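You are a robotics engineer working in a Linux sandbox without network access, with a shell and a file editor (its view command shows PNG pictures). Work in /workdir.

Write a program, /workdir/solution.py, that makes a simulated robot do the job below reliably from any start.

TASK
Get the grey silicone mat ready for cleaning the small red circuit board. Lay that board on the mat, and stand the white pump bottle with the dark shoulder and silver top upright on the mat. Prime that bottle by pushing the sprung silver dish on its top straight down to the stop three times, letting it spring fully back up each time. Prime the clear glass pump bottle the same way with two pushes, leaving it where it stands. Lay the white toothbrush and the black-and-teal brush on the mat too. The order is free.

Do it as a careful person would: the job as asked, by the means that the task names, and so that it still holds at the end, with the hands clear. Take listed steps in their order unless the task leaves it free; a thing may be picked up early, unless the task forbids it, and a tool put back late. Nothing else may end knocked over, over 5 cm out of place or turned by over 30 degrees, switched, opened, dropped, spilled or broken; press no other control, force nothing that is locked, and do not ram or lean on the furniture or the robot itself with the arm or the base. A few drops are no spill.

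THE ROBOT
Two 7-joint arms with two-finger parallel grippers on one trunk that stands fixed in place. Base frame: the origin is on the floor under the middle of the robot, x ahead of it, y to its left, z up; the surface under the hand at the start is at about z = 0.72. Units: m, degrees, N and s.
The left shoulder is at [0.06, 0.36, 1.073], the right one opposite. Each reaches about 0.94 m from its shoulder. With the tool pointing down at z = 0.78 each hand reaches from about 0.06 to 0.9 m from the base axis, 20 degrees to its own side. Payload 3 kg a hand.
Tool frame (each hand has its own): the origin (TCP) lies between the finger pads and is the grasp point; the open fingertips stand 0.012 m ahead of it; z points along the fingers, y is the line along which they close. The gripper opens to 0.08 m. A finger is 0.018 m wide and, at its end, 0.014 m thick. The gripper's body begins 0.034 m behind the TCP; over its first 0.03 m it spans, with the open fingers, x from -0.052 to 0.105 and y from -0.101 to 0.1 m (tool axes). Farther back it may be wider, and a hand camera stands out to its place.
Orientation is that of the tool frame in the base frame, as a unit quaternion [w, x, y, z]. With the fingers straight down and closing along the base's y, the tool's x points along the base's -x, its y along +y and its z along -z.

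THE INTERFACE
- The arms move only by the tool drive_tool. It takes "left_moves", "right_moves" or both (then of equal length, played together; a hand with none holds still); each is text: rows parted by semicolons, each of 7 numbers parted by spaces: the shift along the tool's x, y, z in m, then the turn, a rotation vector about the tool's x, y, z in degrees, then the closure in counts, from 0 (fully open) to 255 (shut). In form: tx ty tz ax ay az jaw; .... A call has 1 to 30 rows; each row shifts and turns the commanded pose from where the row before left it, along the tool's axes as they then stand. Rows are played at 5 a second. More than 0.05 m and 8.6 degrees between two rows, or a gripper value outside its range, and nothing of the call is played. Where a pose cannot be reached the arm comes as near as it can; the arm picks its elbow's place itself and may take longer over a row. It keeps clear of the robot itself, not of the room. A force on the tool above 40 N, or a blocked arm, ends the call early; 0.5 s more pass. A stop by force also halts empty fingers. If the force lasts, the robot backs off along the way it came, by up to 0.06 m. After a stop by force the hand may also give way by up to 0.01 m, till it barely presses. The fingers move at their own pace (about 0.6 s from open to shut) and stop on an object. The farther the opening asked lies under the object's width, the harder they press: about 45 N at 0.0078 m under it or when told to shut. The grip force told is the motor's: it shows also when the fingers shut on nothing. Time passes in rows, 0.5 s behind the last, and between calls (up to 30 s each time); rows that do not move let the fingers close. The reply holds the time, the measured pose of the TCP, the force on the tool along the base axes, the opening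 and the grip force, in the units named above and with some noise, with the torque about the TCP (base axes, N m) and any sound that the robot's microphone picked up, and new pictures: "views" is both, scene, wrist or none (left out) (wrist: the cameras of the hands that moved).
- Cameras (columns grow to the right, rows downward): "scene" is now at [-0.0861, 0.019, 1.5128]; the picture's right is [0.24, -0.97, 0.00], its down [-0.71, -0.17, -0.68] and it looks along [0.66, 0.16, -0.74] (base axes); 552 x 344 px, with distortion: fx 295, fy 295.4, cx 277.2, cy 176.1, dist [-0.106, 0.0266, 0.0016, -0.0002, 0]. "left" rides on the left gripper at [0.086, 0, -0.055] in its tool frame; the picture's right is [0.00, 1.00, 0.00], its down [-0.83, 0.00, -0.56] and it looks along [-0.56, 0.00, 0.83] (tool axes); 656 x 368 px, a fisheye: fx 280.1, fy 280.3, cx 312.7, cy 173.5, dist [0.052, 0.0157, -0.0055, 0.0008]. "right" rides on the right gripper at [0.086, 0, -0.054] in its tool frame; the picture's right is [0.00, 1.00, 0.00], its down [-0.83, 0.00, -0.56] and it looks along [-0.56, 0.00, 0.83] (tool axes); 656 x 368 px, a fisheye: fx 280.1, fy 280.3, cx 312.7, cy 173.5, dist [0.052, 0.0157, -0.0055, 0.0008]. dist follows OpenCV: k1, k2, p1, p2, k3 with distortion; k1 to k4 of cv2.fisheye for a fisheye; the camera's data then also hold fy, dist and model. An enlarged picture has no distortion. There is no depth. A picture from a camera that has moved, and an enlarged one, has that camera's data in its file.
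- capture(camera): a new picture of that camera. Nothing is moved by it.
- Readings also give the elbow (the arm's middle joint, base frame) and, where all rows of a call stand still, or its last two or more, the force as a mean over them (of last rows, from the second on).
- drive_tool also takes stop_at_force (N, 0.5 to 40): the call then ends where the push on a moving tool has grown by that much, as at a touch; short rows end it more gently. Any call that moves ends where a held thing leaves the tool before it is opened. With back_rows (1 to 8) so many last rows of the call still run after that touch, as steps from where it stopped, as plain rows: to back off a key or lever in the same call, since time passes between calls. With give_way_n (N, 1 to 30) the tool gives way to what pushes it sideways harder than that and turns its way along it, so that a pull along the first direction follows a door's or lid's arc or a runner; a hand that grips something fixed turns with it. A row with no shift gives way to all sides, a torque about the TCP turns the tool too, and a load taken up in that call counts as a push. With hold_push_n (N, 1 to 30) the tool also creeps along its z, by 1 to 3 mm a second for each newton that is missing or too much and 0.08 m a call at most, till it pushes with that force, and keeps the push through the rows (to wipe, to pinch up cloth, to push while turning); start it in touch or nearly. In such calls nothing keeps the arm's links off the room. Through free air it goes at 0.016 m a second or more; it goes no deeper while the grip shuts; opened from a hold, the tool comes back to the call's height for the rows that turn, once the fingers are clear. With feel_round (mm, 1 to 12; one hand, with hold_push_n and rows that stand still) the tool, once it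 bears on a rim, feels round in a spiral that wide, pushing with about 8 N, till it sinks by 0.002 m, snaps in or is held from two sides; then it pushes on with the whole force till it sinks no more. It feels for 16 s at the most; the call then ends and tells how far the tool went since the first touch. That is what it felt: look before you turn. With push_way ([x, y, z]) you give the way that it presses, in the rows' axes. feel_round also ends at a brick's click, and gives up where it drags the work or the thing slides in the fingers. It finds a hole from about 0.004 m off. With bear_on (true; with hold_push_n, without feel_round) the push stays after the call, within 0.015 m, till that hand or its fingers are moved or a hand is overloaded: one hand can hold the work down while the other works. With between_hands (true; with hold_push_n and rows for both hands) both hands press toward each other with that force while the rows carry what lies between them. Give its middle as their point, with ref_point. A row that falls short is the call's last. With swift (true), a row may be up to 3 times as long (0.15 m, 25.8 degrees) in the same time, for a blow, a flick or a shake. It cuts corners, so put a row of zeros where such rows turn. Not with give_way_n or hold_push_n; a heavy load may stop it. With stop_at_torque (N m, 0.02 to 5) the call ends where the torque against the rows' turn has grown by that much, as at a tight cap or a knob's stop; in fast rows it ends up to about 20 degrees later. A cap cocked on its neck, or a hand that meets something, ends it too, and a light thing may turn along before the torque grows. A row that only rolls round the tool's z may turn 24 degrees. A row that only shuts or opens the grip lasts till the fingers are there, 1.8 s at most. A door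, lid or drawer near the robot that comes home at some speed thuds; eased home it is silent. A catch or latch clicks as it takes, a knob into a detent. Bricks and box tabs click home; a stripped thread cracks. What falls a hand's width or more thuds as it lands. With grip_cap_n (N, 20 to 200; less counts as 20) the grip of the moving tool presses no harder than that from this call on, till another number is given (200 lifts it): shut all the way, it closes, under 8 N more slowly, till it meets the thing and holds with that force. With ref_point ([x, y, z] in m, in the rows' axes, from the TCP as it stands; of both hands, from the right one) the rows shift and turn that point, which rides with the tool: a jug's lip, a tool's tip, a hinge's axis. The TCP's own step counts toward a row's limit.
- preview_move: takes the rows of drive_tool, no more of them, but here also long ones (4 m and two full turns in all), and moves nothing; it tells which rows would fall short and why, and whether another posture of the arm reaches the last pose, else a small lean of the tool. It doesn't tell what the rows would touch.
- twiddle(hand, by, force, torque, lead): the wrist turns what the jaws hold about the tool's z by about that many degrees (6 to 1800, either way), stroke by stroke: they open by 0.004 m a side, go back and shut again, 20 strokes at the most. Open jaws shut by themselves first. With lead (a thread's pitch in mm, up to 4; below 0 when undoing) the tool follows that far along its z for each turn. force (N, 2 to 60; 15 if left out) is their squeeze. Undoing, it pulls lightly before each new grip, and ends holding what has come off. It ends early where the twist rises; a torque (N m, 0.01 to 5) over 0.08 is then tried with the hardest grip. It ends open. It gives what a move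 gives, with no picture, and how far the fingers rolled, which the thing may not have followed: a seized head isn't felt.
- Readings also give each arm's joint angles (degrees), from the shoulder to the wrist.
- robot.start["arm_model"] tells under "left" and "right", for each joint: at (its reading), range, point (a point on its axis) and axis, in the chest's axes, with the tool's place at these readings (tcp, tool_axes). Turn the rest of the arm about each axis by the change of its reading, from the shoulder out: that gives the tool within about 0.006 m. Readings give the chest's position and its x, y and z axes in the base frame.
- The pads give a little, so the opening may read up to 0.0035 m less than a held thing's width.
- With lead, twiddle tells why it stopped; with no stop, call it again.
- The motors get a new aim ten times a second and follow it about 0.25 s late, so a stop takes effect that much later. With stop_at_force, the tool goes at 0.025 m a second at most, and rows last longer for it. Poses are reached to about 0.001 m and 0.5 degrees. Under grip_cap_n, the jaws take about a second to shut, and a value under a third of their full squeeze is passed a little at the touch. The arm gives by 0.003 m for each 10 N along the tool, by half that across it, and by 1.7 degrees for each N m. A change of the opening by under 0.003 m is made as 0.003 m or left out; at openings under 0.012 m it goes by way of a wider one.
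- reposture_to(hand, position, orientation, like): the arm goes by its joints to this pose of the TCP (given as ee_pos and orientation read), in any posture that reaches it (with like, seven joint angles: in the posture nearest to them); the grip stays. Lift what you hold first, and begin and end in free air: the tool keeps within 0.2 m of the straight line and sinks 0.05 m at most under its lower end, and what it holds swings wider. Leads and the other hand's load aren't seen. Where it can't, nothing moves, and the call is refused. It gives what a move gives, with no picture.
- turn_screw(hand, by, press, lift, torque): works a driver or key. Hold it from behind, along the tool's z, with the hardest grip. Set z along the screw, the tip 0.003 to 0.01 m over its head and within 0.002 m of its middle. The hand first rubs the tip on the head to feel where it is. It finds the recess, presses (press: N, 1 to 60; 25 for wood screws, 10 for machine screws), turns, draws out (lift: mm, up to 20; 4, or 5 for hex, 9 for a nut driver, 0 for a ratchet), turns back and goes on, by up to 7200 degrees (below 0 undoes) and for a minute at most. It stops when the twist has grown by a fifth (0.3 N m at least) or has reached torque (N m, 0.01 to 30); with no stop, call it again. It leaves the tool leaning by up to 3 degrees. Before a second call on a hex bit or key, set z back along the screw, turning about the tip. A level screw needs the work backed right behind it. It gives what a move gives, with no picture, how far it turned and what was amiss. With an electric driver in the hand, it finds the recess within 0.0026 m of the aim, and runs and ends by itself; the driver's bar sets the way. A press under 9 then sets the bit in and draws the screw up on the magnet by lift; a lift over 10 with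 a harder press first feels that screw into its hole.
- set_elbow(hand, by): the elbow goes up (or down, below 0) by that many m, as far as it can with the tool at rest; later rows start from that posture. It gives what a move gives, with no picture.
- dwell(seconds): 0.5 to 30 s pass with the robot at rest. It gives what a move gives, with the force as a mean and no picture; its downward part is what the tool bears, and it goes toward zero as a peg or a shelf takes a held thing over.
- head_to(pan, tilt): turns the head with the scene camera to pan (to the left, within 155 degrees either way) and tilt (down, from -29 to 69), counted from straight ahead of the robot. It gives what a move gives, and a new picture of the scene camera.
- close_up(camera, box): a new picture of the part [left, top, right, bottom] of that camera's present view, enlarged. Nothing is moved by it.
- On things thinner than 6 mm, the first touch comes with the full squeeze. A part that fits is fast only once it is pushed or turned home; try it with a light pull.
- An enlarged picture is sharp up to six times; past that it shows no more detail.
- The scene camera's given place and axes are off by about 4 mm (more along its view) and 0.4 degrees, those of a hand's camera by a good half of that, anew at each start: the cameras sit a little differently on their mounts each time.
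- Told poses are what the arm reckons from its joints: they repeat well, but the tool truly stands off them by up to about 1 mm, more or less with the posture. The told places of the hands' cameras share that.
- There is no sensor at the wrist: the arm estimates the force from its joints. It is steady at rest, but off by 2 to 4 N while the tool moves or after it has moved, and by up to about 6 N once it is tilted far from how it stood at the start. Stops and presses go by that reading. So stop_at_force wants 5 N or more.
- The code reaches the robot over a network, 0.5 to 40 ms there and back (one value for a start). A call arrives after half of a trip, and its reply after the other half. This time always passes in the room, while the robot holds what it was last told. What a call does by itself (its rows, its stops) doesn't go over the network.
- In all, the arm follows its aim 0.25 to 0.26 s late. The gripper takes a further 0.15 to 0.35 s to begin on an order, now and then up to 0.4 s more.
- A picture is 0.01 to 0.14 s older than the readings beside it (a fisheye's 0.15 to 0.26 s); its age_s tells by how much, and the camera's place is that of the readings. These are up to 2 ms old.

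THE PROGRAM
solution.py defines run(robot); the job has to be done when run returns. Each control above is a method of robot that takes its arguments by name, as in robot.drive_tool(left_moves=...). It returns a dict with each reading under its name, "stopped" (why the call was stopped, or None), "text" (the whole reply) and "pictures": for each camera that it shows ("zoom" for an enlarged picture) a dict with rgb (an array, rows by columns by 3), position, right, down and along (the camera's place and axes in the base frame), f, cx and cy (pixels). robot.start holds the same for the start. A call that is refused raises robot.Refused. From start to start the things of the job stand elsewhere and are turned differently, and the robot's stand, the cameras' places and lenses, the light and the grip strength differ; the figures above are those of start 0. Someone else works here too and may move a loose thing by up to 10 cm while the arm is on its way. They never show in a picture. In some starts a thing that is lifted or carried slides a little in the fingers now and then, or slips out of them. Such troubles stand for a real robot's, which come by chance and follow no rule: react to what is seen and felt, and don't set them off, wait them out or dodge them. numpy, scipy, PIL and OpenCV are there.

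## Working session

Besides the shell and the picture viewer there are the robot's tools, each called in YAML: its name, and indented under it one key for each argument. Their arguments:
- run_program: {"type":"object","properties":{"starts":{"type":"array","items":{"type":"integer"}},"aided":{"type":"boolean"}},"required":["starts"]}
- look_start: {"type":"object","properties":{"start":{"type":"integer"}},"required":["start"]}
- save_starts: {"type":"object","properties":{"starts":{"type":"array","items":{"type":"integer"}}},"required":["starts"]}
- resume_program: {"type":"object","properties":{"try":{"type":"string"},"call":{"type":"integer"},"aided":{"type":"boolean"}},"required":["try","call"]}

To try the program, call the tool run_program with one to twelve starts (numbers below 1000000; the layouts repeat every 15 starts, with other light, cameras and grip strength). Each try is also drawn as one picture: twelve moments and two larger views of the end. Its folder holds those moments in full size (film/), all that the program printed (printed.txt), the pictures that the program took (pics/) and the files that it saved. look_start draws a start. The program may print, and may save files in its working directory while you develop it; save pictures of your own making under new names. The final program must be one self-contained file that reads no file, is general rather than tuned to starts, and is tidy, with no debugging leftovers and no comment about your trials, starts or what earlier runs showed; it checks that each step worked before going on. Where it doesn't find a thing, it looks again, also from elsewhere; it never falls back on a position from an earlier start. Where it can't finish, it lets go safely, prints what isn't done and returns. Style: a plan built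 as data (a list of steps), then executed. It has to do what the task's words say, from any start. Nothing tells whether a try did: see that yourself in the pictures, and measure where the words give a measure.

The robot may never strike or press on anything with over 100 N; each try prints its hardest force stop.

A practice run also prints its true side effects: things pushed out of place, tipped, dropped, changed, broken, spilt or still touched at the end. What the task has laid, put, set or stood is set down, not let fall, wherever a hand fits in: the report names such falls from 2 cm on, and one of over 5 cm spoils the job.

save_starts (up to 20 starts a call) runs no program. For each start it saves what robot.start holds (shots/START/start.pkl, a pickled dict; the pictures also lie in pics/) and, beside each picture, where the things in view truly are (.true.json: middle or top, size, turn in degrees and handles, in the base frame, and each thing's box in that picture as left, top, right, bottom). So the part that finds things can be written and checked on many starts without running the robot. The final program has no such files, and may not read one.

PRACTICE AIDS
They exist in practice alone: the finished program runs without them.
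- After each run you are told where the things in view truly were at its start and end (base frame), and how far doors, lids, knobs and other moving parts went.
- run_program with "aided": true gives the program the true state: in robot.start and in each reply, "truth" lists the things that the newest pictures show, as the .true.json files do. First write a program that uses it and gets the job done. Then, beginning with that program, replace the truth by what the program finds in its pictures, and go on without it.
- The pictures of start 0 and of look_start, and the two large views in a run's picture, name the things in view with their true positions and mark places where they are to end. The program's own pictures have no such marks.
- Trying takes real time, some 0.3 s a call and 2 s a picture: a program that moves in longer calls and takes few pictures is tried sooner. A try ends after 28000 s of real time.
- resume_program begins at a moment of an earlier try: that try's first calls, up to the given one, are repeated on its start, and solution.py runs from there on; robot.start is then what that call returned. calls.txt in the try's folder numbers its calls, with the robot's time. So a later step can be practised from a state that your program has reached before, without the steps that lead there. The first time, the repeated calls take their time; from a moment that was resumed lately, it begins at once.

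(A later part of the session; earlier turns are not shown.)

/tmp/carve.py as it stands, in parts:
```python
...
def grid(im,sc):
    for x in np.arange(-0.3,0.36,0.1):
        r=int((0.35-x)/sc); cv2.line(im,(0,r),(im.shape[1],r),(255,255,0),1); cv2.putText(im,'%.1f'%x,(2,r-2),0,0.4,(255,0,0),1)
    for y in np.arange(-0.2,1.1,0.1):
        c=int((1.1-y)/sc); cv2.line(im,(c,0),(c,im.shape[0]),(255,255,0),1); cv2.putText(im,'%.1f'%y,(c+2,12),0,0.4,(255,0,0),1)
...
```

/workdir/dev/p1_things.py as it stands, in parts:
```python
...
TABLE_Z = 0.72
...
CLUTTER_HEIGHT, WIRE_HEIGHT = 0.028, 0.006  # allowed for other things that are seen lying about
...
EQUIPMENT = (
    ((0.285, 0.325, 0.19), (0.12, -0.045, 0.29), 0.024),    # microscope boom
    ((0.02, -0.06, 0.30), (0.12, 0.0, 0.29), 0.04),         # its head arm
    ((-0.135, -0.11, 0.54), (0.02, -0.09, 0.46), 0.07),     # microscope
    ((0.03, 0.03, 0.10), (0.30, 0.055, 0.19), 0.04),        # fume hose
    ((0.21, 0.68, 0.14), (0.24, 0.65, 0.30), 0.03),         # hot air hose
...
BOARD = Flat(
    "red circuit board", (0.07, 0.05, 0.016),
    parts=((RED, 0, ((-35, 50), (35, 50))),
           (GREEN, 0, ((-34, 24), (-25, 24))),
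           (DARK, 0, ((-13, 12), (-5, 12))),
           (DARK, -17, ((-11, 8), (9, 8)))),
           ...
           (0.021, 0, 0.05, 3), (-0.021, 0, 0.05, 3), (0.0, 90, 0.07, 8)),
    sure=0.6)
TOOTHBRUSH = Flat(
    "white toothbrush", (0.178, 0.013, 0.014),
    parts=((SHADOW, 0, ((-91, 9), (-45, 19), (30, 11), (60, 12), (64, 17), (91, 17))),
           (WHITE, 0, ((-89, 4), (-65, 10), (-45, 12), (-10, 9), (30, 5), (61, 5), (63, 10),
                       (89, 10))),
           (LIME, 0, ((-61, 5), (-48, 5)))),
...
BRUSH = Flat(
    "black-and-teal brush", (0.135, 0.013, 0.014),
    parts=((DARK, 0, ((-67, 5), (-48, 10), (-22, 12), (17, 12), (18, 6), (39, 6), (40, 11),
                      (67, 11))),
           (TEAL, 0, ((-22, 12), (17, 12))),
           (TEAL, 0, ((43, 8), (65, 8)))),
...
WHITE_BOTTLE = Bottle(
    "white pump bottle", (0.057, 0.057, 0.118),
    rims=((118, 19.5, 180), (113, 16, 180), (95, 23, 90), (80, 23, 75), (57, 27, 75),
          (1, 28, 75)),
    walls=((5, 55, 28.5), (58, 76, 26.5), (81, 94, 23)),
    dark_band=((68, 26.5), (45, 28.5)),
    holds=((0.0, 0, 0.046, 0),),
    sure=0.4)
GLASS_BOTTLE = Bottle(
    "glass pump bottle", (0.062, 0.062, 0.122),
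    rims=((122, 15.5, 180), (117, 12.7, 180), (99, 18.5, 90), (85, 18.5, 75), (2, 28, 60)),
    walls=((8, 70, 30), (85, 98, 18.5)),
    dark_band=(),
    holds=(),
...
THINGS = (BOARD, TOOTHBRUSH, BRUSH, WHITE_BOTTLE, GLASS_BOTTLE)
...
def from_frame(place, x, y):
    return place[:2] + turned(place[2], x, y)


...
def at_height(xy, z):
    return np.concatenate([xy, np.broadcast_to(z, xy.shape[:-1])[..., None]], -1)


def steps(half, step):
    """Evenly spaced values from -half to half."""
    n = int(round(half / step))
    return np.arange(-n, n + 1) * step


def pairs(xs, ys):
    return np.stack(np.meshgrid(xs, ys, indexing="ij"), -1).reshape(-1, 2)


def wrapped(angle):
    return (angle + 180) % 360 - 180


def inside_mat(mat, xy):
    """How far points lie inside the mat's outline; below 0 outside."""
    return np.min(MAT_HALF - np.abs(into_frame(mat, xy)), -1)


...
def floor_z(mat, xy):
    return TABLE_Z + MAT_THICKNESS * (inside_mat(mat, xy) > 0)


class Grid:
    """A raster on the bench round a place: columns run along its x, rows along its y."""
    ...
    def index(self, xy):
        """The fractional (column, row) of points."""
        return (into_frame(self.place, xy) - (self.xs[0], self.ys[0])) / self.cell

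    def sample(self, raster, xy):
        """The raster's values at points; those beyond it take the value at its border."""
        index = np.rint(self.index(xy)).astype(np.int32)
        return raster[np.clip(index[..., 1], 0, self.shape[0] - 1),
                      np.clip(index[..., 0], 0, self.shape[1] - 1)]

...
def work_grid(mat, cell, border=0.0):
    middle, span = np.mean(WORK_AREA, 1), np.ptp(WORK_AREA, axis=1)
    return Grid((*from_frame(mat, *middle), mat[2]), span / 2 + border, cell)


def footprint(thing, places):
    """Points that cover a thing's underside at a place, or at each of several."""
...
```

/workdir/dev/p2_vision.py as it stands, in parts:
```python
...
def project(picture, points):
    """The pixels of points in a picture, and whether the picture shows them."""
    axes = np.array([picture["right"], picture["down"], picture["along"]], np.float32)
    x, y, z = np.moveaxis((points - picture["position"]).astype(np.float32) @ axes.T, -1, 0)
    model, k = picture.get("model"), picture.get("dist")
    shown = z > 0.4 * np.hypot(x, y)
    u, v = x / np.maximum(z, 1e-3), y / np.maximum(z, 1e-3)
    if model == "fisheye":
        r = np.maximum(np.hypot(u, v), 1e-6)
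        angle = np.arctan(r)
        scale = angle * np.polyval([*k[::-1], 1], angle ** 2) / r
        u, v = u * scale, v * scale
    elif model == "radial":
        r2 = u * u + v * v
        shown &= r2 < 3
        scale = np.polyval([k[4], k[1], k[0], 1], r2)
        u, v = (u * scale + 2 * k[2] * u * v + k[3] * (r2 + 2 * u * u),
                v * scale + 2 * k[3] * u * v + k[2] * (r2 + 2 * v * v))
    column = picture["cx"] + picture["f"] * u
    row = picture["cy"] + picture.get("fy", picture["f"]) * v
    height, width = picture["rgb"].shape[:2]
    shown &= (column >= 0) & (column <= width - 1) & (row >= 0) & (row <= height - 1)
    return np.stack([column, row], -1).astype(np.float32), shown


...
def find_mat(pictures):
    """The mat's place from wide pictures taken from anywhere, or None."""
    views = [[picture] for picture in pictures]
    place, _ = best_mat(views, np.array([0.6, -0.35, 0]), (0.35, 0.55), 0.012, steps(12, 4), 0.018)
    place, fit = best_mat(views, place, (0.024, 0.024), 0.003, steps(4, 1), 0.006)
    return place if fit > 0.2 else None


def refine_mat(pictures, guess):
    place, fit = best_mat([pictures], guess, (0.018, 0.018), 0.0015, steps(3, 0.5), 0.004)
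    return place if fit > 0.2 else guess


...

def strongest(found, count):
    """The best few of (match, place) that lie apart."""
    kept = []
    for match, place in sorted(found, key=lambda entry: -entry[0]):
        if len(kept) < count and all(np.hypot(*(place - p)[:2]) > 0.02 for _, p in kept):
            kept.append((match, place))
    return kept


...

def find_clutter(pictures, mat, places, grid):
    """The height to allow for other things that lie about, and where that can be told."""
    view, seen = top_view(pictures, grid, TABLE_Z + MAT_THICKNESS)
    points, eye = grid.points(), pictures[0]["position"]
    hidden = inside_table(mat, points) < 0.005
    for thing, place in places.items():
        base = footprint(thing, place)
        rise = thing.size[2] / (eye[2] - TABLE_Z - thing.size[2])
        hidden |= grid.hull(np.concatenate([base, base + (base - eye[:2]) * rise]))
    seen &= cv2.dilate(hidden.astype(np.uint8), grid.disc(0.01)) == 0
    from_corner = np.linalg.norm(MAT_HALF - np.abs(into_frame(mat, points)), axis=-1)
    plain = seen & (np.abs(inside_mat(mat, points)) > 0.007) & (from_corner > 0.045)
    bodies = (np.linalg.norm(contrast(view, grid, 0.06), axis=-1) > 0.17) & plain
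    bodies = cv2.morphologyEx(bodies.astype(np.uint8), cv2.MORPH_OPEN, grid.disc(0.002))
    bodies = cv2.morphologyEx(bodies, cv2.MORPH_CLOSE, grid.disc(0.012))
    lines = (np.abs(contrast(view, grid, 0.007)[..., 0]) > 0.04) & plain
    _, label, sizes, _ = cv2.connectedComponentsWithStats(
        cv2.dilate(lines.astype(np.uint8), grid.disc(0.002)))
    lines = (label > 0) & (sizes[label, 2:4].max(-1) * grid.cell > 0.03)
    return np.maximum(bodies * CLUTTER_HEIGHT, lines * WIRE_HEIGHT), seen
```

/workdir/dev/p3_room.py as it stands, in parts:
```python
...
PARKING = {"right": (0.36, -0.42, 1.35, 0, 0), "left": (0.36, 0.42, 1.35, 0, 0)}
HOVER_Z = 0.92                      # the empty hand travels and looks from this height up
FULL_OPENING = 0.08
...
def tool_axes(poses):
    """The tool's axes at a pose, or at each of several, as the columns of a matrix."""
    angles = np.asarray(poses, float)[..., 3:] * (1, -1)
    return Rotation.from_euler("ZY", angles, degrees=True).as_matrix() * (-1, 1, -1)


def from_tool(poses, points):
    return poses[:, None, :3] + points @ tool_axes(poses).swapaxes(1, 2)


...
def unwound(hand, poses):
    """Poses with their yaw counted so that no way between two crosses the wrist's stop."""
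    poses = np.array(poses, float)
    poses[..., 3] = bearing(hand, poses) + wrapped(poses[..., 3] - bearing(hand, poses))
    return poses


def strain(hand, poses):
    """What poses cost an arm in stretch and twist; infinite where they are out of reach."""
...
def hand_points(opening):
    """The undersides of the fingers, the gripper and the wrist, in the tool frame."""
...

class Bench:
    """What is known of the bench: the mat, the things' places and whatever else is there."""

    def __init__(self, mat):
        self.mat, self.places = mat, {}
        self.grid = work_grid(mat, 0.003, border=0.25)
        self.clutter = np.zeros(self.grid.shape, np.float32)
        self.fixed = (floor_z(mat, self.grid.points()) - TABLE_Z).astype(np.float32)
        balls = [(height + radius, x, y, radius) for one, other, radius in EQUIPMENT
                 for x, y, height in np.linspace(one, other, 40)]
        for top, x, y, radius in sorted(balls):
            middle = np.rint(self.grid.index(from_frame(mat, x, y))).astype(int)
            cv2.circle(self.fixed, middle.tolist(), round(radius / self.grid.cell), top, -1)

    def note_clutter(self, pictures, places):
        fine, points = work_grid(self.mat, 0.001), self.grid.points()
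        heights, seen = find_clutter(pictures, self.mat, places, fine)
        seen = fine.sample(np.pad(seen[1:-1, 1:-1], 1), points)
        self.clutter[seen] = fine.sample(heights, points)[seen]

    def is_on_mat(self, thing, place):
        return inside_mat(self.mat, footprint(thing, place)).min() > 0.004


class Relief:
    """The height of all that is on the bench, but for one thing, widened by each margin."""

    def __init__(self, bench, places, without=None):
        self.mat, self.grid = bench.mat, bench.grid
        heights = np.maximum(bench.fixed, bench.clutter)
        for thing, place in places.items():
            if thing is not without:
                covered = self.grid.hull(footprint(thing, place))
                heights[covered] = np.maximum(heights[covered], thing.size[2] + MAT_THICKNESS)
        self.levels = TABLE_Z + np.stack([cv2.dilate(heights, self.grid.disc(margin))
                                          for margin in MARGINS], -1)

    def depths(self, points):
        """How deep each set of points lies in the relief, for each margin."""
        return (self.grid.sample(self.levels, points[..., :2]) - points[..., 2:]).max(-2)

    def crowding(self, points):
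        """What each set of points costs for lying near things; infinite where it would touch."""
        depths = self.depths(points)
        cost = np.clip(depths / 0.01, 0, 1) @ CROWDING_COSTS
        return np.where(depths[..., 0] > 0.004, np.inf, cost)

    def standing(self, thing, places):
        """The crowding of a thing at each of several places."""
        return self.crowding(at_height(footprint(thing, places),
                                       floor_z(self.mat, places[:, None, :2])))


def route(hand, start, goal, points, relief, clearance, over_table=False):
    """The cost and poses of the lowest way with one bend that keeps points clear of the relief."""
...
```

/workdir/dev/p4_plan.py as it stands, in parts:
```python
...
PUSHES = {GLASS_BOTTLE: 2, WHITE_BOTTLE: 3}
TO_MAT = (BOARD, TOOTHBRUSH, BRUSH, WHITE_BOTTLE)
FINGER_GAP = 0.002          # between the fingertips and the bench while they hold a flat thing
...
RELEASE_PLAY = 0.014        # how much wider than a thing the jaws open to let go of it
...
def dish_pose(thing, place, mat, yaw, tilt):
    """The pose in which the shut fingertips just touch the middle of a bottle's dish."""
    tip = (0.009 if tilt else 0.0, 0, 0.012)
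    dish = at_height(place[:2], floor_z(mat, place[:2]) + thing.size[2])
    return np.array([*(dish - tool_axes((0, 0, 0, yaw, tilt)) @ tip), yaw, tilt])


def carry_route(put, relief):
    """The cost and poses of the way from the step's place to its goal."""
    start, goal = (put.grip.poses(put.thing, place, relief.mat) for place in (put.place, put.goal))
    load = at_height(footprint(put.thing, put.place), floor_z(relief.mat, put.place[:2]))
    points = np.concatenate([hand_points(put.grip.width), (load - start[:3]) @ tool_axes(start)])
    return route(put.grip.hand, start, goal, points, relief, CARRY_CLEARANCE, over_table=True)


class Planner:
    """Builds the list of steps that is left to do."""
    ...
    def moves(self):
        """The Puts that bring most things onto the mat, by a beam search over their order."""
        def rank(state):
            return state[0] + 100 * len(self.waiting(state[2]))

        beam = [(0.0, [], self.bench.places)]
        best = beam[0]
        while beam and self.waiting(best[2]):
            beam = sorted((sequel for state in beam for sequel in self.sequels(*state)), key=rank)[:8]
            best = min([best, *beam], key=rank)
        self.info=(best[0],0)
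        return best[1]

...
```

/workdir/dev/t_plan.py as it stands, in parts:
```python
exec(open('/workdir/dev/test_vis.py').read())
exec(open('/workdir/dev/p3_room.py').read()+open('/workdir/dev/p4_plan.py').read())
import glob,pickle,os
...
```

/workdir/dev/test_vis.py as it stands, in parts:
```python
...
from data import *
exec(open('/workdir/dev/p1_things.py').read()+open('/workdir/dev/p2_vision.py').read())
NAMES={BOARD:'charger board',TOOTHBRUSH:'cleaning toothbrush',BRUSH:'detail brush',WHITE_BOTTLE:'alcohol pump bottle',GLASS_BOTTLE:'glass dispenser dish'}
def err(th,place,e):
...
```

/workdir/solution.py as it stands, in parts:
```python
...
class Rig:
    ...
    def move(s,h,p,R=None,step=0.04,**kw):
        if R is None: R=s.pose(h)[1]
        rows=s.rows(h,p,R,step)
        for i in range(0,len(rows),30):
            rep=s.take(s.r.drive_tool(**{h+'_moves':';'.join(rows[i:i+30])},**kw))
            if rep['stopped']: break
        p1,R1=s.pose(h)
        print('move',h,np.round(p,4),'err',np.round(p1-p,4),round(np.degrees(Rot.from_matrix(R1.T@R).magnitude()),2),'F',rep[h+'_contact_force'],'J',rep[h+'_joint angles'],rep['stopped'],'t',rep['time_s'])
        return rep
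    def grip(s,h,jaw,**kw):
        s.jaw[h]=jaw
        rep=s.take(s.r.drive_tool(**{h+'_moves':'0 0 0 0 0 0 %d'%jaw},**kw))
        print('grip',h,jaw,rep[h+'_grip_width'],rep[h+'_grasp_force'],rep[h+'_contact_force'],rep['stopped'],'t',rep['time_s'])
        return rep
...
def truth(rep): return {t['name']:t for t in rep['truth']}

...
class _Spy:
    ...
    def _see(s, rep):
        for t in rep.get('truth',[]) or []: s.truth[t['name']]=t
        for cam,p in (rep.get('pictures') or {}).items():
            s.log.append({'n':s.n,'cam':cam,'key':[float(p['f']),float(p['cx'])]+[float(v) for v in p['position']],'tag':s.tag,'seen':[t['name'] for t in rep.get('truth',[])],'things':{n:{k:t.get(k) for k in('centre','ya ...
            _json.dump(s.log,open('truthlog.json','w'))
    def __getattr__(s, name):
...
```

View /tmp/plan.png

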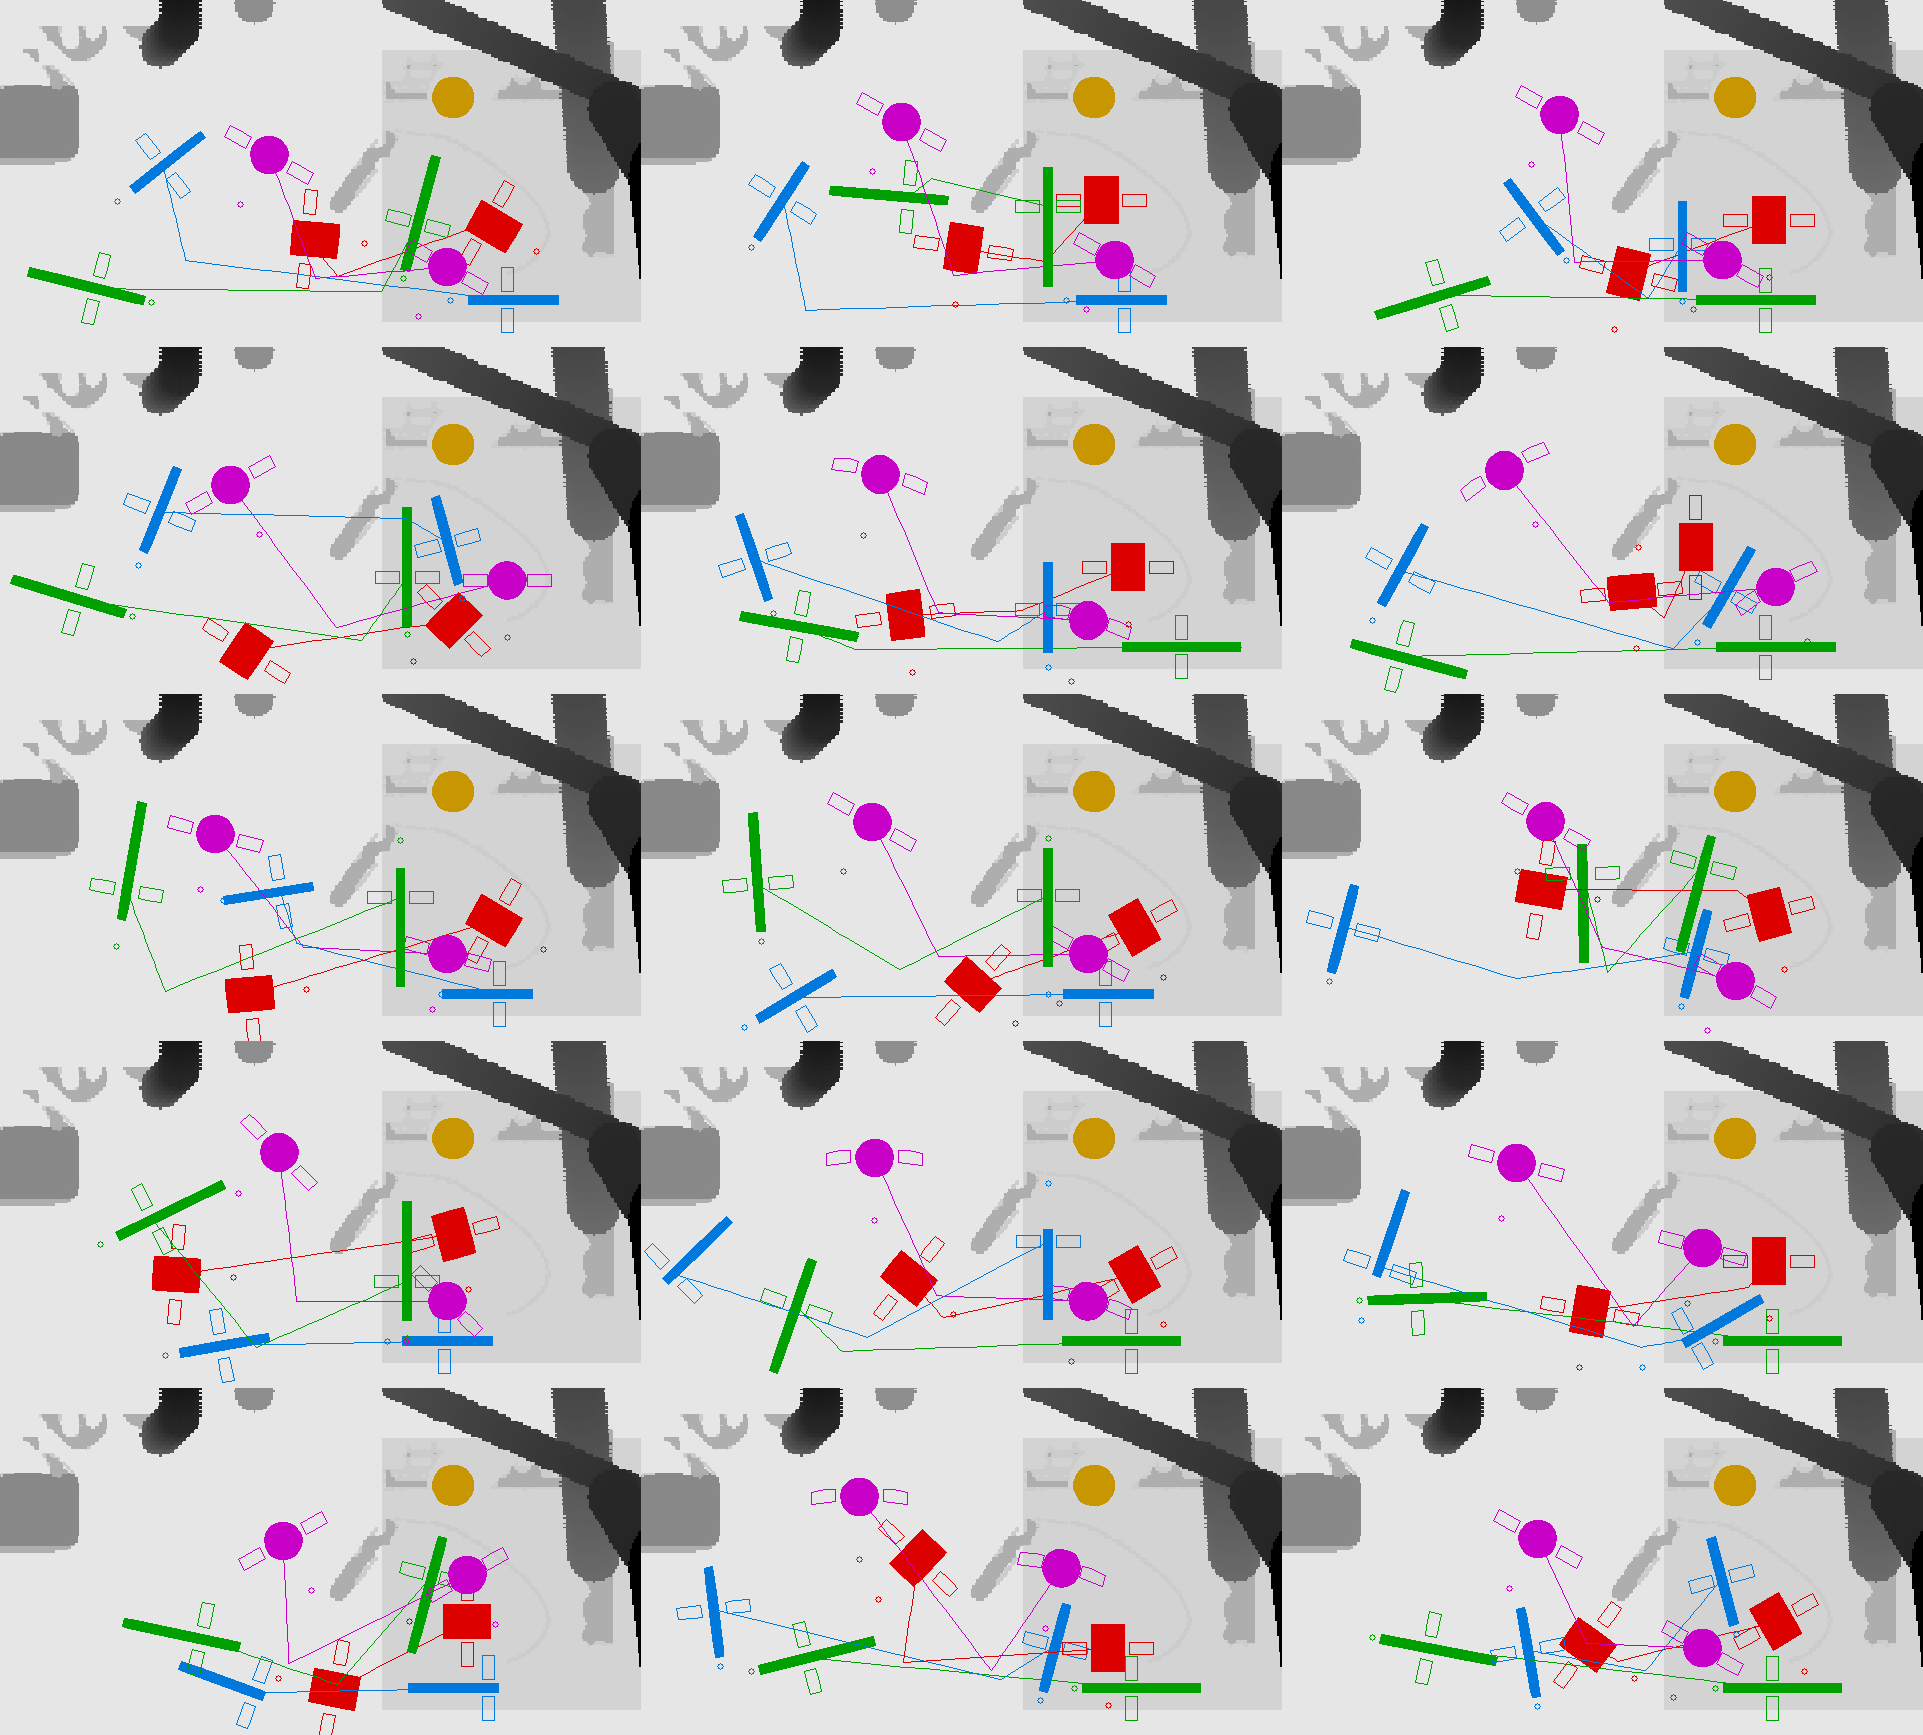

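```bash
cd /workdir && python3 - <<'EOF'
p=open('dev/p3_room.py').read()
a=p.index('class Bench'); b=p.index('class Relief')
p=p[:a]+'''class Bench:
    """What is known of the bench: the mat, the things' places and the height of all else."""

    def __init__(self, mat, places, views=()):
        self.mat, self.places = mat, places
        self.grid, fine = work_grid(mat, 0.003, border=0.25), work_grid(mat, 0.001)
        points = self.grid.points()
        self.heights = (floor_z(mat, points) - TABLE_Z).astype(np.float32)
        balls = [(height + radius, x, y, radius) for one, other, radius in EQUIPMENT
                 for x, y, height in np.linspace(one, other, 40)]
        for top, x, y, radius in sorted(balls):
            middle = np.rint(self.grid.index(from_frame(mat, x, y))).astype(int)
            cv2.circle(self.heights, middle.tolist(), round(radius / self.grid.cell), top, -1)
        for pictures in views:
            clutter = np.pad(find_clutter(pictures, mat, places, fine)[1:-1, 1:-1], 1)
            np.maximum(self.heights, fine.sample(clutter, points), out=self.heights)

    def is_on_mat(self, thing, place):
        return inside_mat(self.mat, footprint(thing, place)).min() > 0.004


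'''+p[b:]
p=p.replace("heights = np.maximum(bench.fixed, bench.clutter)","heights = bench.heights.copy()").replace("HOVER_Z = 0.92 ","HOVER_Z = 0.93 ")
open('dev/p3_room.py','w').write(p)
p=open('dev/p2_vision.py').read()
p=p.replace('"""The height to allow for other things that lie about, and where that can be told."""','"""The height to allow for other things that are seen lying about."""')
p=p.replace("lines * WIRE_HEIGHT), seen","lines * WIRE_HEIGHT)")
a=p.index('def strongest'); b=p.index('def find_clutter')
p=p[:a]+'''def strongest(found, count, taken):
    """The best few places of (match, place) that lie apart, and not where one is taken."""
    kept = []
    for _, place in sorted(found, key=lambda entry: -entry[0]):
        if len(kept) < count and all(np.hypot(*(place - p)[:2]) > 0.02 for p in [*kept, *taken]):
            kept.append(place)
    return kept


def locate(thing, pictures, mat, area, taken=()):
    """The place of a thing in an area, by a coarse search and then fine ones; or None."""
    found = [(thing.sure, None)]
    if isinstance(thing, Bottle):
        for guess in strongest(match_bottle(thing, pictures, mat, area), 4, taken):
            found += match_bottle(thing, pictures, mat, Grid(guess, (0.005, 0.005), 0.001))
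    else:
        coarse = match_flat(thing, pictures, mat, area, range(0, 180, 5))
        for guess in strongest(coarse, 3, taken):
            found += match_flat(thing, pictures, mat, Grid(guess, (0.012, 0.005), 0.001),
                                guess[2] + steps(4, 1))
    return max(found, key=lambda entry: entry[0])[1]


'''+p[b:]
open('dev/p2_vision.py','w').write(p)
p=open('dev/p1_things.py').read()
parts=p.split('sure=0.6)'); p=parts[0]+'sure=0.5)'+parts[1]+'sure=0.5)'+parts[2]+'sure=0.5)'+parts[3]
p=p.replace('sure=0.4)','sure=0.45)')
open('dev/p1_things.py','w').write(p)
p=open('dev/p4_plan.py').read()
p=p.replace("        self.info=(best[0],0)\n","")
open('dev/p4_plan.py','w').write(p)
EOF
cat > dev/p5_arm.py <<'EOF'


# ------------------------------------------------------------------ the arms

FAST, SLOW, GENTLE = 0.04, 0.012, 0.003     # metres a row
TOUCH_FORCE, BUMP_FORCE = 6, 10


class Setback(Exception):
    """A step can't go on as planned."""


def raised(pose, by):
    return np.add(pose, (0, 0, by, 0, 0))


def hovering(pose):
    return raised(pose, max(HOVER_Z - pose[2], 0))


class Arm:
    """One arm with its gripper and its camera."""

    def __init__(self, robot, hand):
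        self.robot, self.hand, self.reply, self.jaw = robot, hand, robot.start, 0

    def reading(self, name):
        return np.array(self.reply[f"{self.hand}_{name}"], float)

    def axes(self):
        return Rotation.from_quat(np.roll(self.reading("orientation"), -1)).as_matrix()

    def pose(self):
        axes = self.axes()
        angles = np.degrees(np.arctan2((-axes[0, 1], -axes[2, 0]), (axes[1, 1], -axes[2, 2])))
        return unwound(self.hand, (*self.reading("ee_pos"), *angles))

    def rows(self, poses):
        position, axes, rows = self.reading("ee_pos"), self.axes(), []
        for pose, next_axes in zip(poses, tool_axes(poses)):
            shift = (pose[:3] - position) @ axes
            turn = Rotation.from_matrix(axes.T @ next_axes).as_rotvec(degrees=True)
            rows.append(" ".join(f"{value:.5f}" for value in (*shift, *turn)) + f" {self.jaw}")
            position, axes = pose[:3], next_axes
        return rows

    def drive(self, rows, **options):
        """Play rows; tell whether they ran to their end."""
        for first in range(0, len(rows), 30):
            moves = {f"{self.hand}_moves": ";".join(rows[first:first + 30])}
            self.reply = self.robot.drive_tool(**moves, **options)
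            if self.reply["stopped"]:
                return False
        return True

    def follow(self, waypoints, pace, **options):
        """Go through poses in straight lines; tell whether nothing stopped the arm."""
        poses = [self.pose()]
        for goal in waypoints:
            way = goal - poses[-1]
            count = int(max(np.linalg.norm(way[:3]) / pace, np.abs(way[3:]).sum() / 7)) + 1
            poses.extend(np.linspace(poses[-1], goal, count + 1)[1:])
        return self.drive(self.rows(poses[1:]), **options)

    def is_at(self, pose):
        error = np.abs(self.pose() - pose)
        return error[:3].max() < 0.004 and error[3:].max() < 3

    def move(self, waypoints, pace=FAST, **options):
        """Go through poses in free air."""
        if not (self.follow(waypoints, pace, **options) and self.is_at(waypoints[-1])):
            raise Setback(f"the {self.hand} hand didn't get to where it was sent")

    def can_reach(self, poses):
        moves = {f"{self.hand}_moves": ";".join(self.rows(poses))}
        return "fall short" not in self.robot.preview_move(**moves)["text"]

    def rise(self):
        if self.pose()[2] < HOVER_Z - 0.005:
            self.follow([hovering(self.pose())], FAST / 2)

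    def travel(self, goal, relief):
        """Take the empty hand over the loose things and round the equipment to a pose."""
        self.rise()
        goal = unwound(self.hand, goal)
        if not self.is_at(goal):
            way = route(self.hand, self.pose(), goal, hand_points(FULL_OPENING), relief, 0.03)[1]
            if not self.follow(way, FAST):
                raise Setback(f"the {self.hand} arm was stopped on its way")

    def touch_down(self, pose, beyond):
        """Sink gently to a little beyond a pose; the height over it of a touch, or None."""
        if self.follow([raised(pose, -beyond)], GENTLE, stop_at_force=TOUCH_FORCE):
            return None
        return self.pose()[2] - pose[2]

    def open_to(self, opening):
        self.jaw = round(255 * (1 - min(opening / FULL_OPENING, 1)))
        self.drive([f"0 0 0 0 0 0 {self.jaw}"])

    def holds(self, width):
        return max(width - 0.007, 0.002) < self.reading("grip_width") < width + 0.005

    def look(self, regions):
        """An enlarged picture of each region, given by its corner points."""
        wide = self.robot.capture(camera=self.hand)["pictures"][self.hand]
        pictures = []
        for corners in regions:
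            pixels = project(wide, corners)[0]
            box = np.clip([pixels.min(0), pixels.max(0)], 0, wide["rgb"].shape[1::-1]).astype(int)
            if np.all(box[1] - box[0] > 20):
                reply = self.robot.close_up(camera=self.hand, box=box.ravel().tolist())
                pictures.append(reply["pictures"]["zoom"])
        return pictures or [wide]
EOF
cat > dev/p6_job.py <<'EOF'


# ------------------------------------------------------------------ the job

VIEWPOINTS = ((-0.07, 0.5), (-0.07, 0.26), (-0.07, 0.7), (0.04, 0.42))  # from the mat's middle
HEAD_VIEWS = ((-25, 45), (0, 45), (-50, 45), (25, 45))                  # pan and tilt
DISH_TRAVEL = 0.006
OVERTRAVEL = 0.009          # aimed beyond a dish's stop; the arm's give makes some 12 N of it
STOP_FORCE = 6              # well over what a dish's spring can bear
MAX_PLANS = 14


def region(place, half, top):
    """The corners of the space over a rectangle round a place."""
    xy = from_frame(place, *(pairs((-1, 0, 1), (-1, 0, 1)) * half).T)
    return np.concatenate([at_height(xy, TABLE_Z), at_height(xy, TABLE_Z + top)])


def has_moved(thing, place, expected):
    turn = abs(wrapped(place[2] - expected[2])) if isinstance(thing, Flat) else 0
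    return np.hypot(*(place - expected)[:2]) > 0.018 or turn > 12


class Job:
    """The robot at work: what it knows of the bench, and the doing of the steps."""

    def __init__(self, robot):
        self.robot = robot
        self.arms = {hand: Arm(robot, hand) for hand in PARKING}
        self.active = None                  # the hand that is not parked
        self.bench = None
        self.pushes_left = dict(PUSHES)
        self.failures = []                  # (hand, pose) that didn't work

    def begin(self):
        """Park the hands and find the mat; tell whether it was found."""
        for hand, arm in self.arms.items():
            arm.follow([np.array(PARKING[hand], float)], FAST)
        mat = find_mat(list(self.robot.start["pictures"].values()))
        for pan, tilt in HEAD_VIEWS:
            if mat is None:
                mat = find_mat([self.robot.head_to(pan=pan, tilt=tilt)["pictures"]["scene"]])
        if mat is not None:
            self.bench = Bench(mat, {})
        return mat is not None

    def relief(self, without=None):
        return Relief(self.bench, self.bench.places, without)

    def park(self):
        if self.active:
            self.arms[self.active].travel(PARKING[self.active], self.relief())
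            self.active = None

    def send(self, hand, pose):
        """Bring a hand to a pose, with the other one out of the way."""
        if hand != self.active:
            self.park()
            self.active = hand
        self.arms[hand].travel(pose, self.relief())
        return self.arms[hand]

    def fail(self, arm, pose, reason):
        self.failures.append((arm.hand, pose))
        raise Setback(reason)

    # ---- looking

    def overlook(self, viewpoint):
        """Pictures of the whole work area from over a point."""
        mat = self.bench.mat
        pose = np.array([*from_frame(mat, *viewpoint), 1.15, 0, -7])
        hand = min(self.arms, key=lambda hand: strain(hand, pose) + 2 * (hand != self.active))
        if strain(hand, pose) == np.inf:
            return []
        return self.send(hand, pose).look(
            [region(np.array([*from_frame(mat, -0.01, y), mat[2]]), (0.19, 0.13), 0.13)
             for y in (0.25, 0.5, 0.75)])

    def survey(self):
        """Find all things afresh, looking from further viewpoints while any is missing."""
        mat, places, views = self.bench.mat, {}, []
        for pictures in filter(None, map(self.overlook, VIEWPOINTS)):
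            if not views:
                mat = refine_mat(pictures, mat)
            views.append(pictures)
            for thing in THINGS:
                areas = [work_grid(mat, 0.003)]
                if thing in self.bench.places:
                    areas.insert(0, Grid(self.bench.places[thing], (0.03, 0.03), 0.003))
                for area in areas:
                    if thing not in places:
                        place = locate(thing, pictures, mat, area, places.values())
                        places.update({} if place is None else {thing: place})
            if len(places) == len(THINGS):
                break
        self.bench = Bench(mat, places, views)

    def sight(self, thing, expected, hand, yaw, tilt):
        """Bring a hand over a thing and find its place from there."""
        pose = at_height(expected[:2], TABLE_Z + thing.size[2])
        axes = tool_axes((*pose, yaw, tilt))
        pose += 0.02 * axes[:, 0]
        pose += axes[:, 2] * (HOVER_Z - pose[2]) / axes[2, 2]
        arm = self.send(hand, (*pose, yaw, tilt))
        pictures = arm.look([region(expected, np.add(thing.size[:2], 0.06) / 2, thing.size[2])])
        place = locate(thing, pictures, self.bench.mat, Grid(expected, (0.03, 0.03), 0.002))
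        if place is None:
            self.fail(arm, arm.pose(), f"the {thing.name} isn't seen where it was")
        if has_moved(thing, place, expected):
            raise Setback(f"the {thing.name} has been moved")
        return place

    # ---- priming

    def prime(self, step):
        for _ in range(step.pushes):
            place = self.sight(step.thing, step.place, step.hand, step.yaw, step.tilt)
            touch = dish_pose(step.thing, place, self.bench.mat, step.yaw, step.tilt)
            self.push(self.arms[step.hand], step.thing, unwound(step.hand, touch))

    def push(self, arm, bottle, touch):
        """Push a dish straight down to its stop and let it come up again."""
        if not arm.can_reach([hovering(touch), touch]):
            self.fail(arm, touch, f"the {bottle.name} is out of reach that way")
        if arm.jaw < 255:
            arm.open_to(0)
        arm.move([hovering(touch), raised(touch, 0.012)], SLOW, stop_at_force=BUMP_FORCE)
        unloaded = arm.reading("contact_force")[2]
        arm.follow([raised(touch, -DISH_TRAVEL - OVERTRAVEL)], GENTLE, stop_at_force=22)
        force, depth = abs(arm.reading("contact_force")[2] - unloaded), touch[2] - arm.pose()[2]
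        print("    push", round(force, 1), round(depth * 1000, 1), arm.reply["stopped"])
        arm.follow([raised(touch, 0.025)], GENTLE * 2)
        if force < STOP_FORCE or not DISH_TRAVEL - 0.004 < depth < DISH_TRAVEL + 0.007:
            self.fail(arm, touch, f"the dish of the {bottle.name} wasn't felt at its stop")
        self.pushes_left[bottle] -= 1

    # ---- moving things

    def put(self, step):
        thing, grip, mat = step.thing, step.grip, self.bench.mat
        yaw = grip.poses(thing, step.place, mat)[3]
        step = replace(step, place=self.sight(thing, step.place, grip.hand, yaw, grip.tilt))
        arm, relief = self.arms[grip.hand], self.relief(thing)
        pick, drop = (grip.poses(thing, place, mat) for place in (step.place, step.goal))
        crowding = (relief.crowding(from_tool(pick[None], hand_points(grip.opening))),
                    relief.crowding(from_tool(drop[None], hand_points(grip.width + RELEASE_PLAY))),
                    relief.standing(thing, step.goal[None]))
        if np.isinf(crowding).any():
            self.fail(arm, pick, f"there is no room to move the {thing.name} that way")
        way = carry_route(step, relief)[1]
        if not arm.can_reach([hovering(pick), pick, *way[::2], drop, hovering(drop)]):
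            self.failures.append((arm.hand, drop))
            self.fail(arm, pick, f"the way of the {thing.name} is out of reach")
        self.grasp(arm, thing, grip, pick)
        self.carry(arm, thing, grip, pick, way, drop)
        self.bench.places[thing] = step.goal
        self.survey()
        if thing not in self.bench.places:
            raise Setback(f"the {thing.name} isn't seen where it was put")

    def grasp(self, arm, thing, grip, pick):
        arm.open_to(grip.opening)
        arm.move([hovering(pick), raised(pick, 0.06)], FAST / 2)
        if isinstance(thing, Bottle):
            in_place = arm.touch_down(pick, 0) is None
        else:
            touch = arm.touch_down(pick, 0.008)
            print("    touch", touch)
            in_place = touch is not None and touch < 0.003
            if in_place:
                arm.follow([raised(arm.pose(), FINGER_GAP)], GENTLE)
        if not in_place:
            self.fail(arm, pick, f"the fingers didn't get down beside the {thing.name}")
        arm.open_to(0)
        print("    width", arm.reading("grip_width"), grip.width)
        if not arm.holds(grip.width):
            arm.open_to(grip.opening)
            self.fail(arm, pick, f"the fingers didn't close on the {thing.name}")

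    def carry(self, arm, thing, grip, pick, way, drop):
        """Carry a held thing along a way and set it down; if that fails, take it back."""
        try:
            arrived = arm.follow(way[:1], GENTLE * 2) and arm.follow(way[1:], SLOW)
            if not arm.holds(grip.width):
                raise Setback(f"the {thing.name} has slipped out of the fingers")
            if not (arrived and arm.is_at(way[-1]) and self.set_down(arm, drop)):
                reached = np.linalg.norm(way[:, :2] - arm.pose()[:2], axis=1).argmin()
                arm.follow(way[reached::-1], SLOW)
                self.set_down(arm, pick)
                self.fail(arm, drop, f"the {thing.name} couldn't be set down there")
        finally:
            arm.open_to(grip.width + RELEASE_PLAY)
            arm.rise()

    @staticmethod
    def set_down(arm, pose):
        """Lower a held thing till the bench bears it; tell whether that is at the right height."""
        for _ in range(2):
            touch = arm.touch_down(pose, 0.01)
            print("    down", touch)
            if touch is None or touch < 0.006:
                return True
        return touch < 0.012

    # ---- the whole

    def execute(self, plan):
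        for step in plan:
            place = self.bench.places.get(step.thing)
            if place is None or has_moved(step.thing, place, step.place):
                raise Setback(f"the {step.thing.name} isn't where the plan has it")
            print(f"Now: {step}.")
            (self.put if isinstance(step, Put) else self.prime)(replace(step, place=place))

    def left_to_do(self):
        places = self.bench.places if self.bench else {}
        return ([f"the {thing.name} isn't seen on the mat" for thing in TO_MAT
                 if thing not in places or not self.bench.is_on_mat(thing, places[thing])]
                + [f"the {bottle.name} lacks {pushes} push(es)"
                   for bottle, pushes in self.pushes_left.items() if pushes])

    def work(self):
        """Survey, plan and execute, till a survey shows that no step is left."""
        for _ in range(MAX_PLANS):
            try:
                self.survey()
                plan = Planner(self.bench, self.failures).plan(self.pushes_left)
                if not plan:
                    return
                self.execute(plan)
            except (Setback, self.robot.Refused) as setback:
                print(f"Planning anew: {setback}.")


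def run(robot):
    job = Job(robot)
    try:
        if job.begin():
            job.work()
            job.park()
    except (Setback, robot.Refused) as setback:
        print(f"Stopping: {setback}.")
    left = job.left_to_do()
    print("Not done: " + "; ".join(left) + "." if left else "The mat is ready.")
EOF
cat > dev/hook2.py <<'EOF'


# ---- development only ----
import json as _json, builtins as _b, time as _time
_LOG=open('log.txt','w'); _SPY=[None]
def print(*a,**k):
    s=_SPY[0]; _b.print('[%d]'%(s.n if s else 0),*a,file=_LOG,flush=True)
_NAMES={BOARD:'charger board',TOOTHBRUSH:'cleaning toothbrush',BRUSH:'detail brush',WHITE_BOTTLE:'alcohol pump bottle',GLASS_BOTTLE:'glass dispenser dish'}
class _Spy:
    def __init__(s, robot):
        s._r=robot; s.start=robot.start; s.Refused=robot.Refused; s.n=0; s.log=[]; s.truth={}; s.tag=''; s.calls=open('spy.txt','w')
        s._see(robot.start)
    def _see(s, rep):
        for t in rep.get('truth',[]) or []:
            old=s.truth.get(t['name'])
            if old and t['name'] in list(_NAMES.values())+['solder wire tube'] and np.linalg.norm(np.subtract(old['centre'],t['centre']))>0.004:
                print('      TRUTH',t['name'],old['centre'],old.get('yaw'),'->',t['centre'],t.get('yaw'),t.get('tilt'))
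            s.truth[t['name']]=t
        for cam,p in (rep.get('pictures') or {}).items():
            s.log.append({'n':s.n,'cam':cam,'key':[float(p['f']),float(p['cx'])]+[float(v) for v in p['position']],'tag':s.tag,'seen':[t['name'] for t in rep.get('truth',[])],'things':{n:{k:t.get(k) for k in('centre','yaw','tilt','now')} for n,t in s.truth.items()}})
            _json.dump(s.log,open('truthlog.json','w'))
    def __getattr__(s, name):
        f=getattr(s._r,name)
        def call(**kw):
            s.n+=1
            try: rep=f(**kw)
            except s.Refused as e:
                print('      REFUSED',name,e); raise
            s._see(rep)
            h='left' if 'left_moves' in kw else 'right'
            if name=='drive_tool':
                s.calls.write('%d %s rows=%d %s t=%s pos=%s F=%s w=%s J=%s\n'%(s.n,h,kw[h+'_moves'].count(';')+1,kw.get('stop_at_force',''),rep['time_s'],rep[h+'_ee_pos'],rep[h+'_contact_force'],rep[h+'_grip_width'],rep[h+'_joint angles'])); s.calls.flush()
                if rep['stopped'] and 'as much as was asked' not in rep['stopped']: print('      STOPPED',rep['stopped'],rep[h+'_ee_pos'],rep[h+'_grip_width'])
                if 'sound' in rep['text'] or 'heard' in rep['text']: print('      SOUND',[l for l in rep['text'].split('\n') if 'sound' in l or 'heard' in l])
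            if name=='preview_move' and 'every row' not in rep['text']: print('      PREVIEW',rep['text'][:400])
            return rep
        return call
_locate=locate; _best=[0]
_mf,_mb=match_flat,match_bottle
def _watch(f):
    def g(thing,pictures,mat,area,*a):
        r=f(thing,pictures,mat,area,*a)
        if area.cell==0.001 and r: _best[0]=max(_best[0],max(e[0] for e in r))
        return r
    return g
match_flat,match_bottle=_watch(_mf),_watch(_mb)
def locate(thing,pictures,mat,area,taken=()):
    _best[0]=0; place=_locate(thing,pictures,mat,area,taken); t=_SPY[0].truth.get(_NAMES[thing]); e=''
    if t and place is not None: e='err %s %s'%(np.round((place[:2]-t['centre'][:2])*1000),round(wrapped(place[2]-t['yaw'])) if isinstance(thing,Flat) else '')
    print('      loc',thing.name.split()[-1] if isinstance(thing,Flat) else thing.name.split()[0],len(pictures),area.shape[0],'%.2f'%_best[0],None if place is None else np.round(place,3),e)
    return place
_plan=Planner.plan
def _p(self,pl):
    t=_time.time(); r=_plan(self,pl); print('  PLAN %.0fs mat'%(_time.time()-t),np.round(self.mat,3))
    for s in r: print('     ',s,getattr(s,'grip',None) or (s.yaw,s.tilt),np.round(getattr(s,'goal',s.place),3))
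    return r
Planner.plan=_p
_run=run
def run(robot):
    _SPY[0]=_Spy(robot); t=_time.time(); _run(_SPY[0]); print('real %.0fs'%(_time.time()-t))
EOF
cat > dev/build.sh <<'EOF'
#!/bin/sh
cd /workdir/dev
cat p1_things.py p2_vision.py p3_room.py p4_plan.py p5_arm.py p6_job.py > /workdir/solution.py
[ "$1" = dev ] && cat hook2.py >> /workdir/solution.py
python3 -c "import ast;ast.parse(open('/workdir/solution.py').read())" && wc -l /workdir/solution.py
EOF
chmod +x dev/build.sh; dev/build.sh dev; head -5 dev/p2_vision.py; tail -3 dev/p1_things.py
```

```text
1224 /workdir/solution.py
# ------------------------------------------------------------------ vision


def project(picture, points):
    """The pixels of points in a picture, and whether the picture shows them."""
    return places[..., None, :2] + turned(places[..., 2:], *points.T)
```

run_program:
  starts: [0]
  aided: true

```text
start 0: the program ran to its end; ended at 375 s after 153 calls; force stops 0; side effects: none; picture: runs/007_start0/film.png
truly, at the start (base frame, m): charger board middle [0.622, 0.072, 0.728], turned 85.0 degrees; silicone work mat middle [0.701, -0.376, 0.722], turned -90.0 degrees; alcohol pump bottle middle [0.749, 0.141, 0.766], turned -47.0 degrees; pump bottle dish middle [0.749, 0.141, 0.835], slid to -0.0 (shut 0.0, open 0.006); glass dispenser dish middle [0.835, -0.135, 0.841], slid to -0.0 (shut 0.0, open 0.006); cleaning toothbrush middle [0.552, 0.415, 0.727], turned 76.0 degrees; detail brush middle [0.738, 0.293, 0.727], turned 128.0 degrees; video cable middle [0.661, -0.482, 1.161]; focus knob middle [0.688, -0.461, 0.993], turned to -0.3 degrees (shut -180.0, open 180.0); video microscope middle [0.571, -0.484, 1.011], slid to -0.0 (shut -0.02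, open 0.02); microscope head arm middle [0.723, -0.436, 0.951], turned to -0.0 degrees (shut -35.0, open 35.0); camera power lead middle [0.609, -0.527, 1.089]; head lock knob middle [0.75, -0.467, 0.994], turned to 0.0 degrees (shut 0.0, open 180.0); ring light lead middle [0.641, -0.444, 0.902]; zoom ring middle [0.563, -0.479, 0.943], turned to 0.0 degrees (shut 0.0, open 120.0); pump bottle pump cap middle [0.749, 0.141, 0.811], turned -47.0 degrees
truly, at the end (base frame, m): charger board middle [0.65, -0.185, 0.731], turned 44.0 degrees; silicone work mat middle [0.701, -0.376, 0.722], turned -90.0 degrees; alcohol pump bottle middle [0.589, -0.135, 0.77], turned -47.0 degrees; pump bottle dish middle [0.589, -0.135, 0.838], slid to -0.0 (shut 0.0, open 0.006); glass dispenser dish middle [0.835, -0.135, 0.841], slid to -0.0 (shut 0.0, open 0.006); cleaning toothbrush middle [0.639, -0.084, 0.73], turned -15.0 degrees; detail brush middle [0.529, -0.162, 0.73], turned 89.0 degrees; video cable middle [0.661, -0.482, 1.161]; camera power lead middle [0.609, -0.527, 1.089]; video microscope middle [0.571, -0.484, 1.011], slid to -0.0 (shut -0.02, open 0.02)
truly, parts that move: pump bottle dish slides from 0 (shut) to 6 (open) mm: -0 at the start, -0 to 6 on the way, -0 at the end; glass dispenser dish slides from 0 (shut) to 6 (open) mm: -0 at the start, -0 to 6 on the way, -0 at the end; focus knob turns from -180 (shut) to 180 (open) degrees: -0.3 at the start, -0.3 to -0.3 on the way, -0.3 at the end; video microscope slides from -20 (shut) to 20 (open) mm: -0 at the start, -0 to -0 on the way, -0 at the end; microscope head arm turns from -35 (shut) to 35 (open) degrees: -0 at the start, -0 to -0 on the way, -0 at the end; head lock knob turns from 0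 (shut) to 180 (open) degrees: 0 at the start, 0 to 0 on the way, 0 at the end; zoom ring turns from 0 (shut) to 120 (open) degrees: 0 at the start, 0 to 0 on the way, 0 at the end; microscope boom link turns from -18 (shut) to 4 (open) degrees: -0 at the start, -0 to -0 on the way, -0 at the end
```

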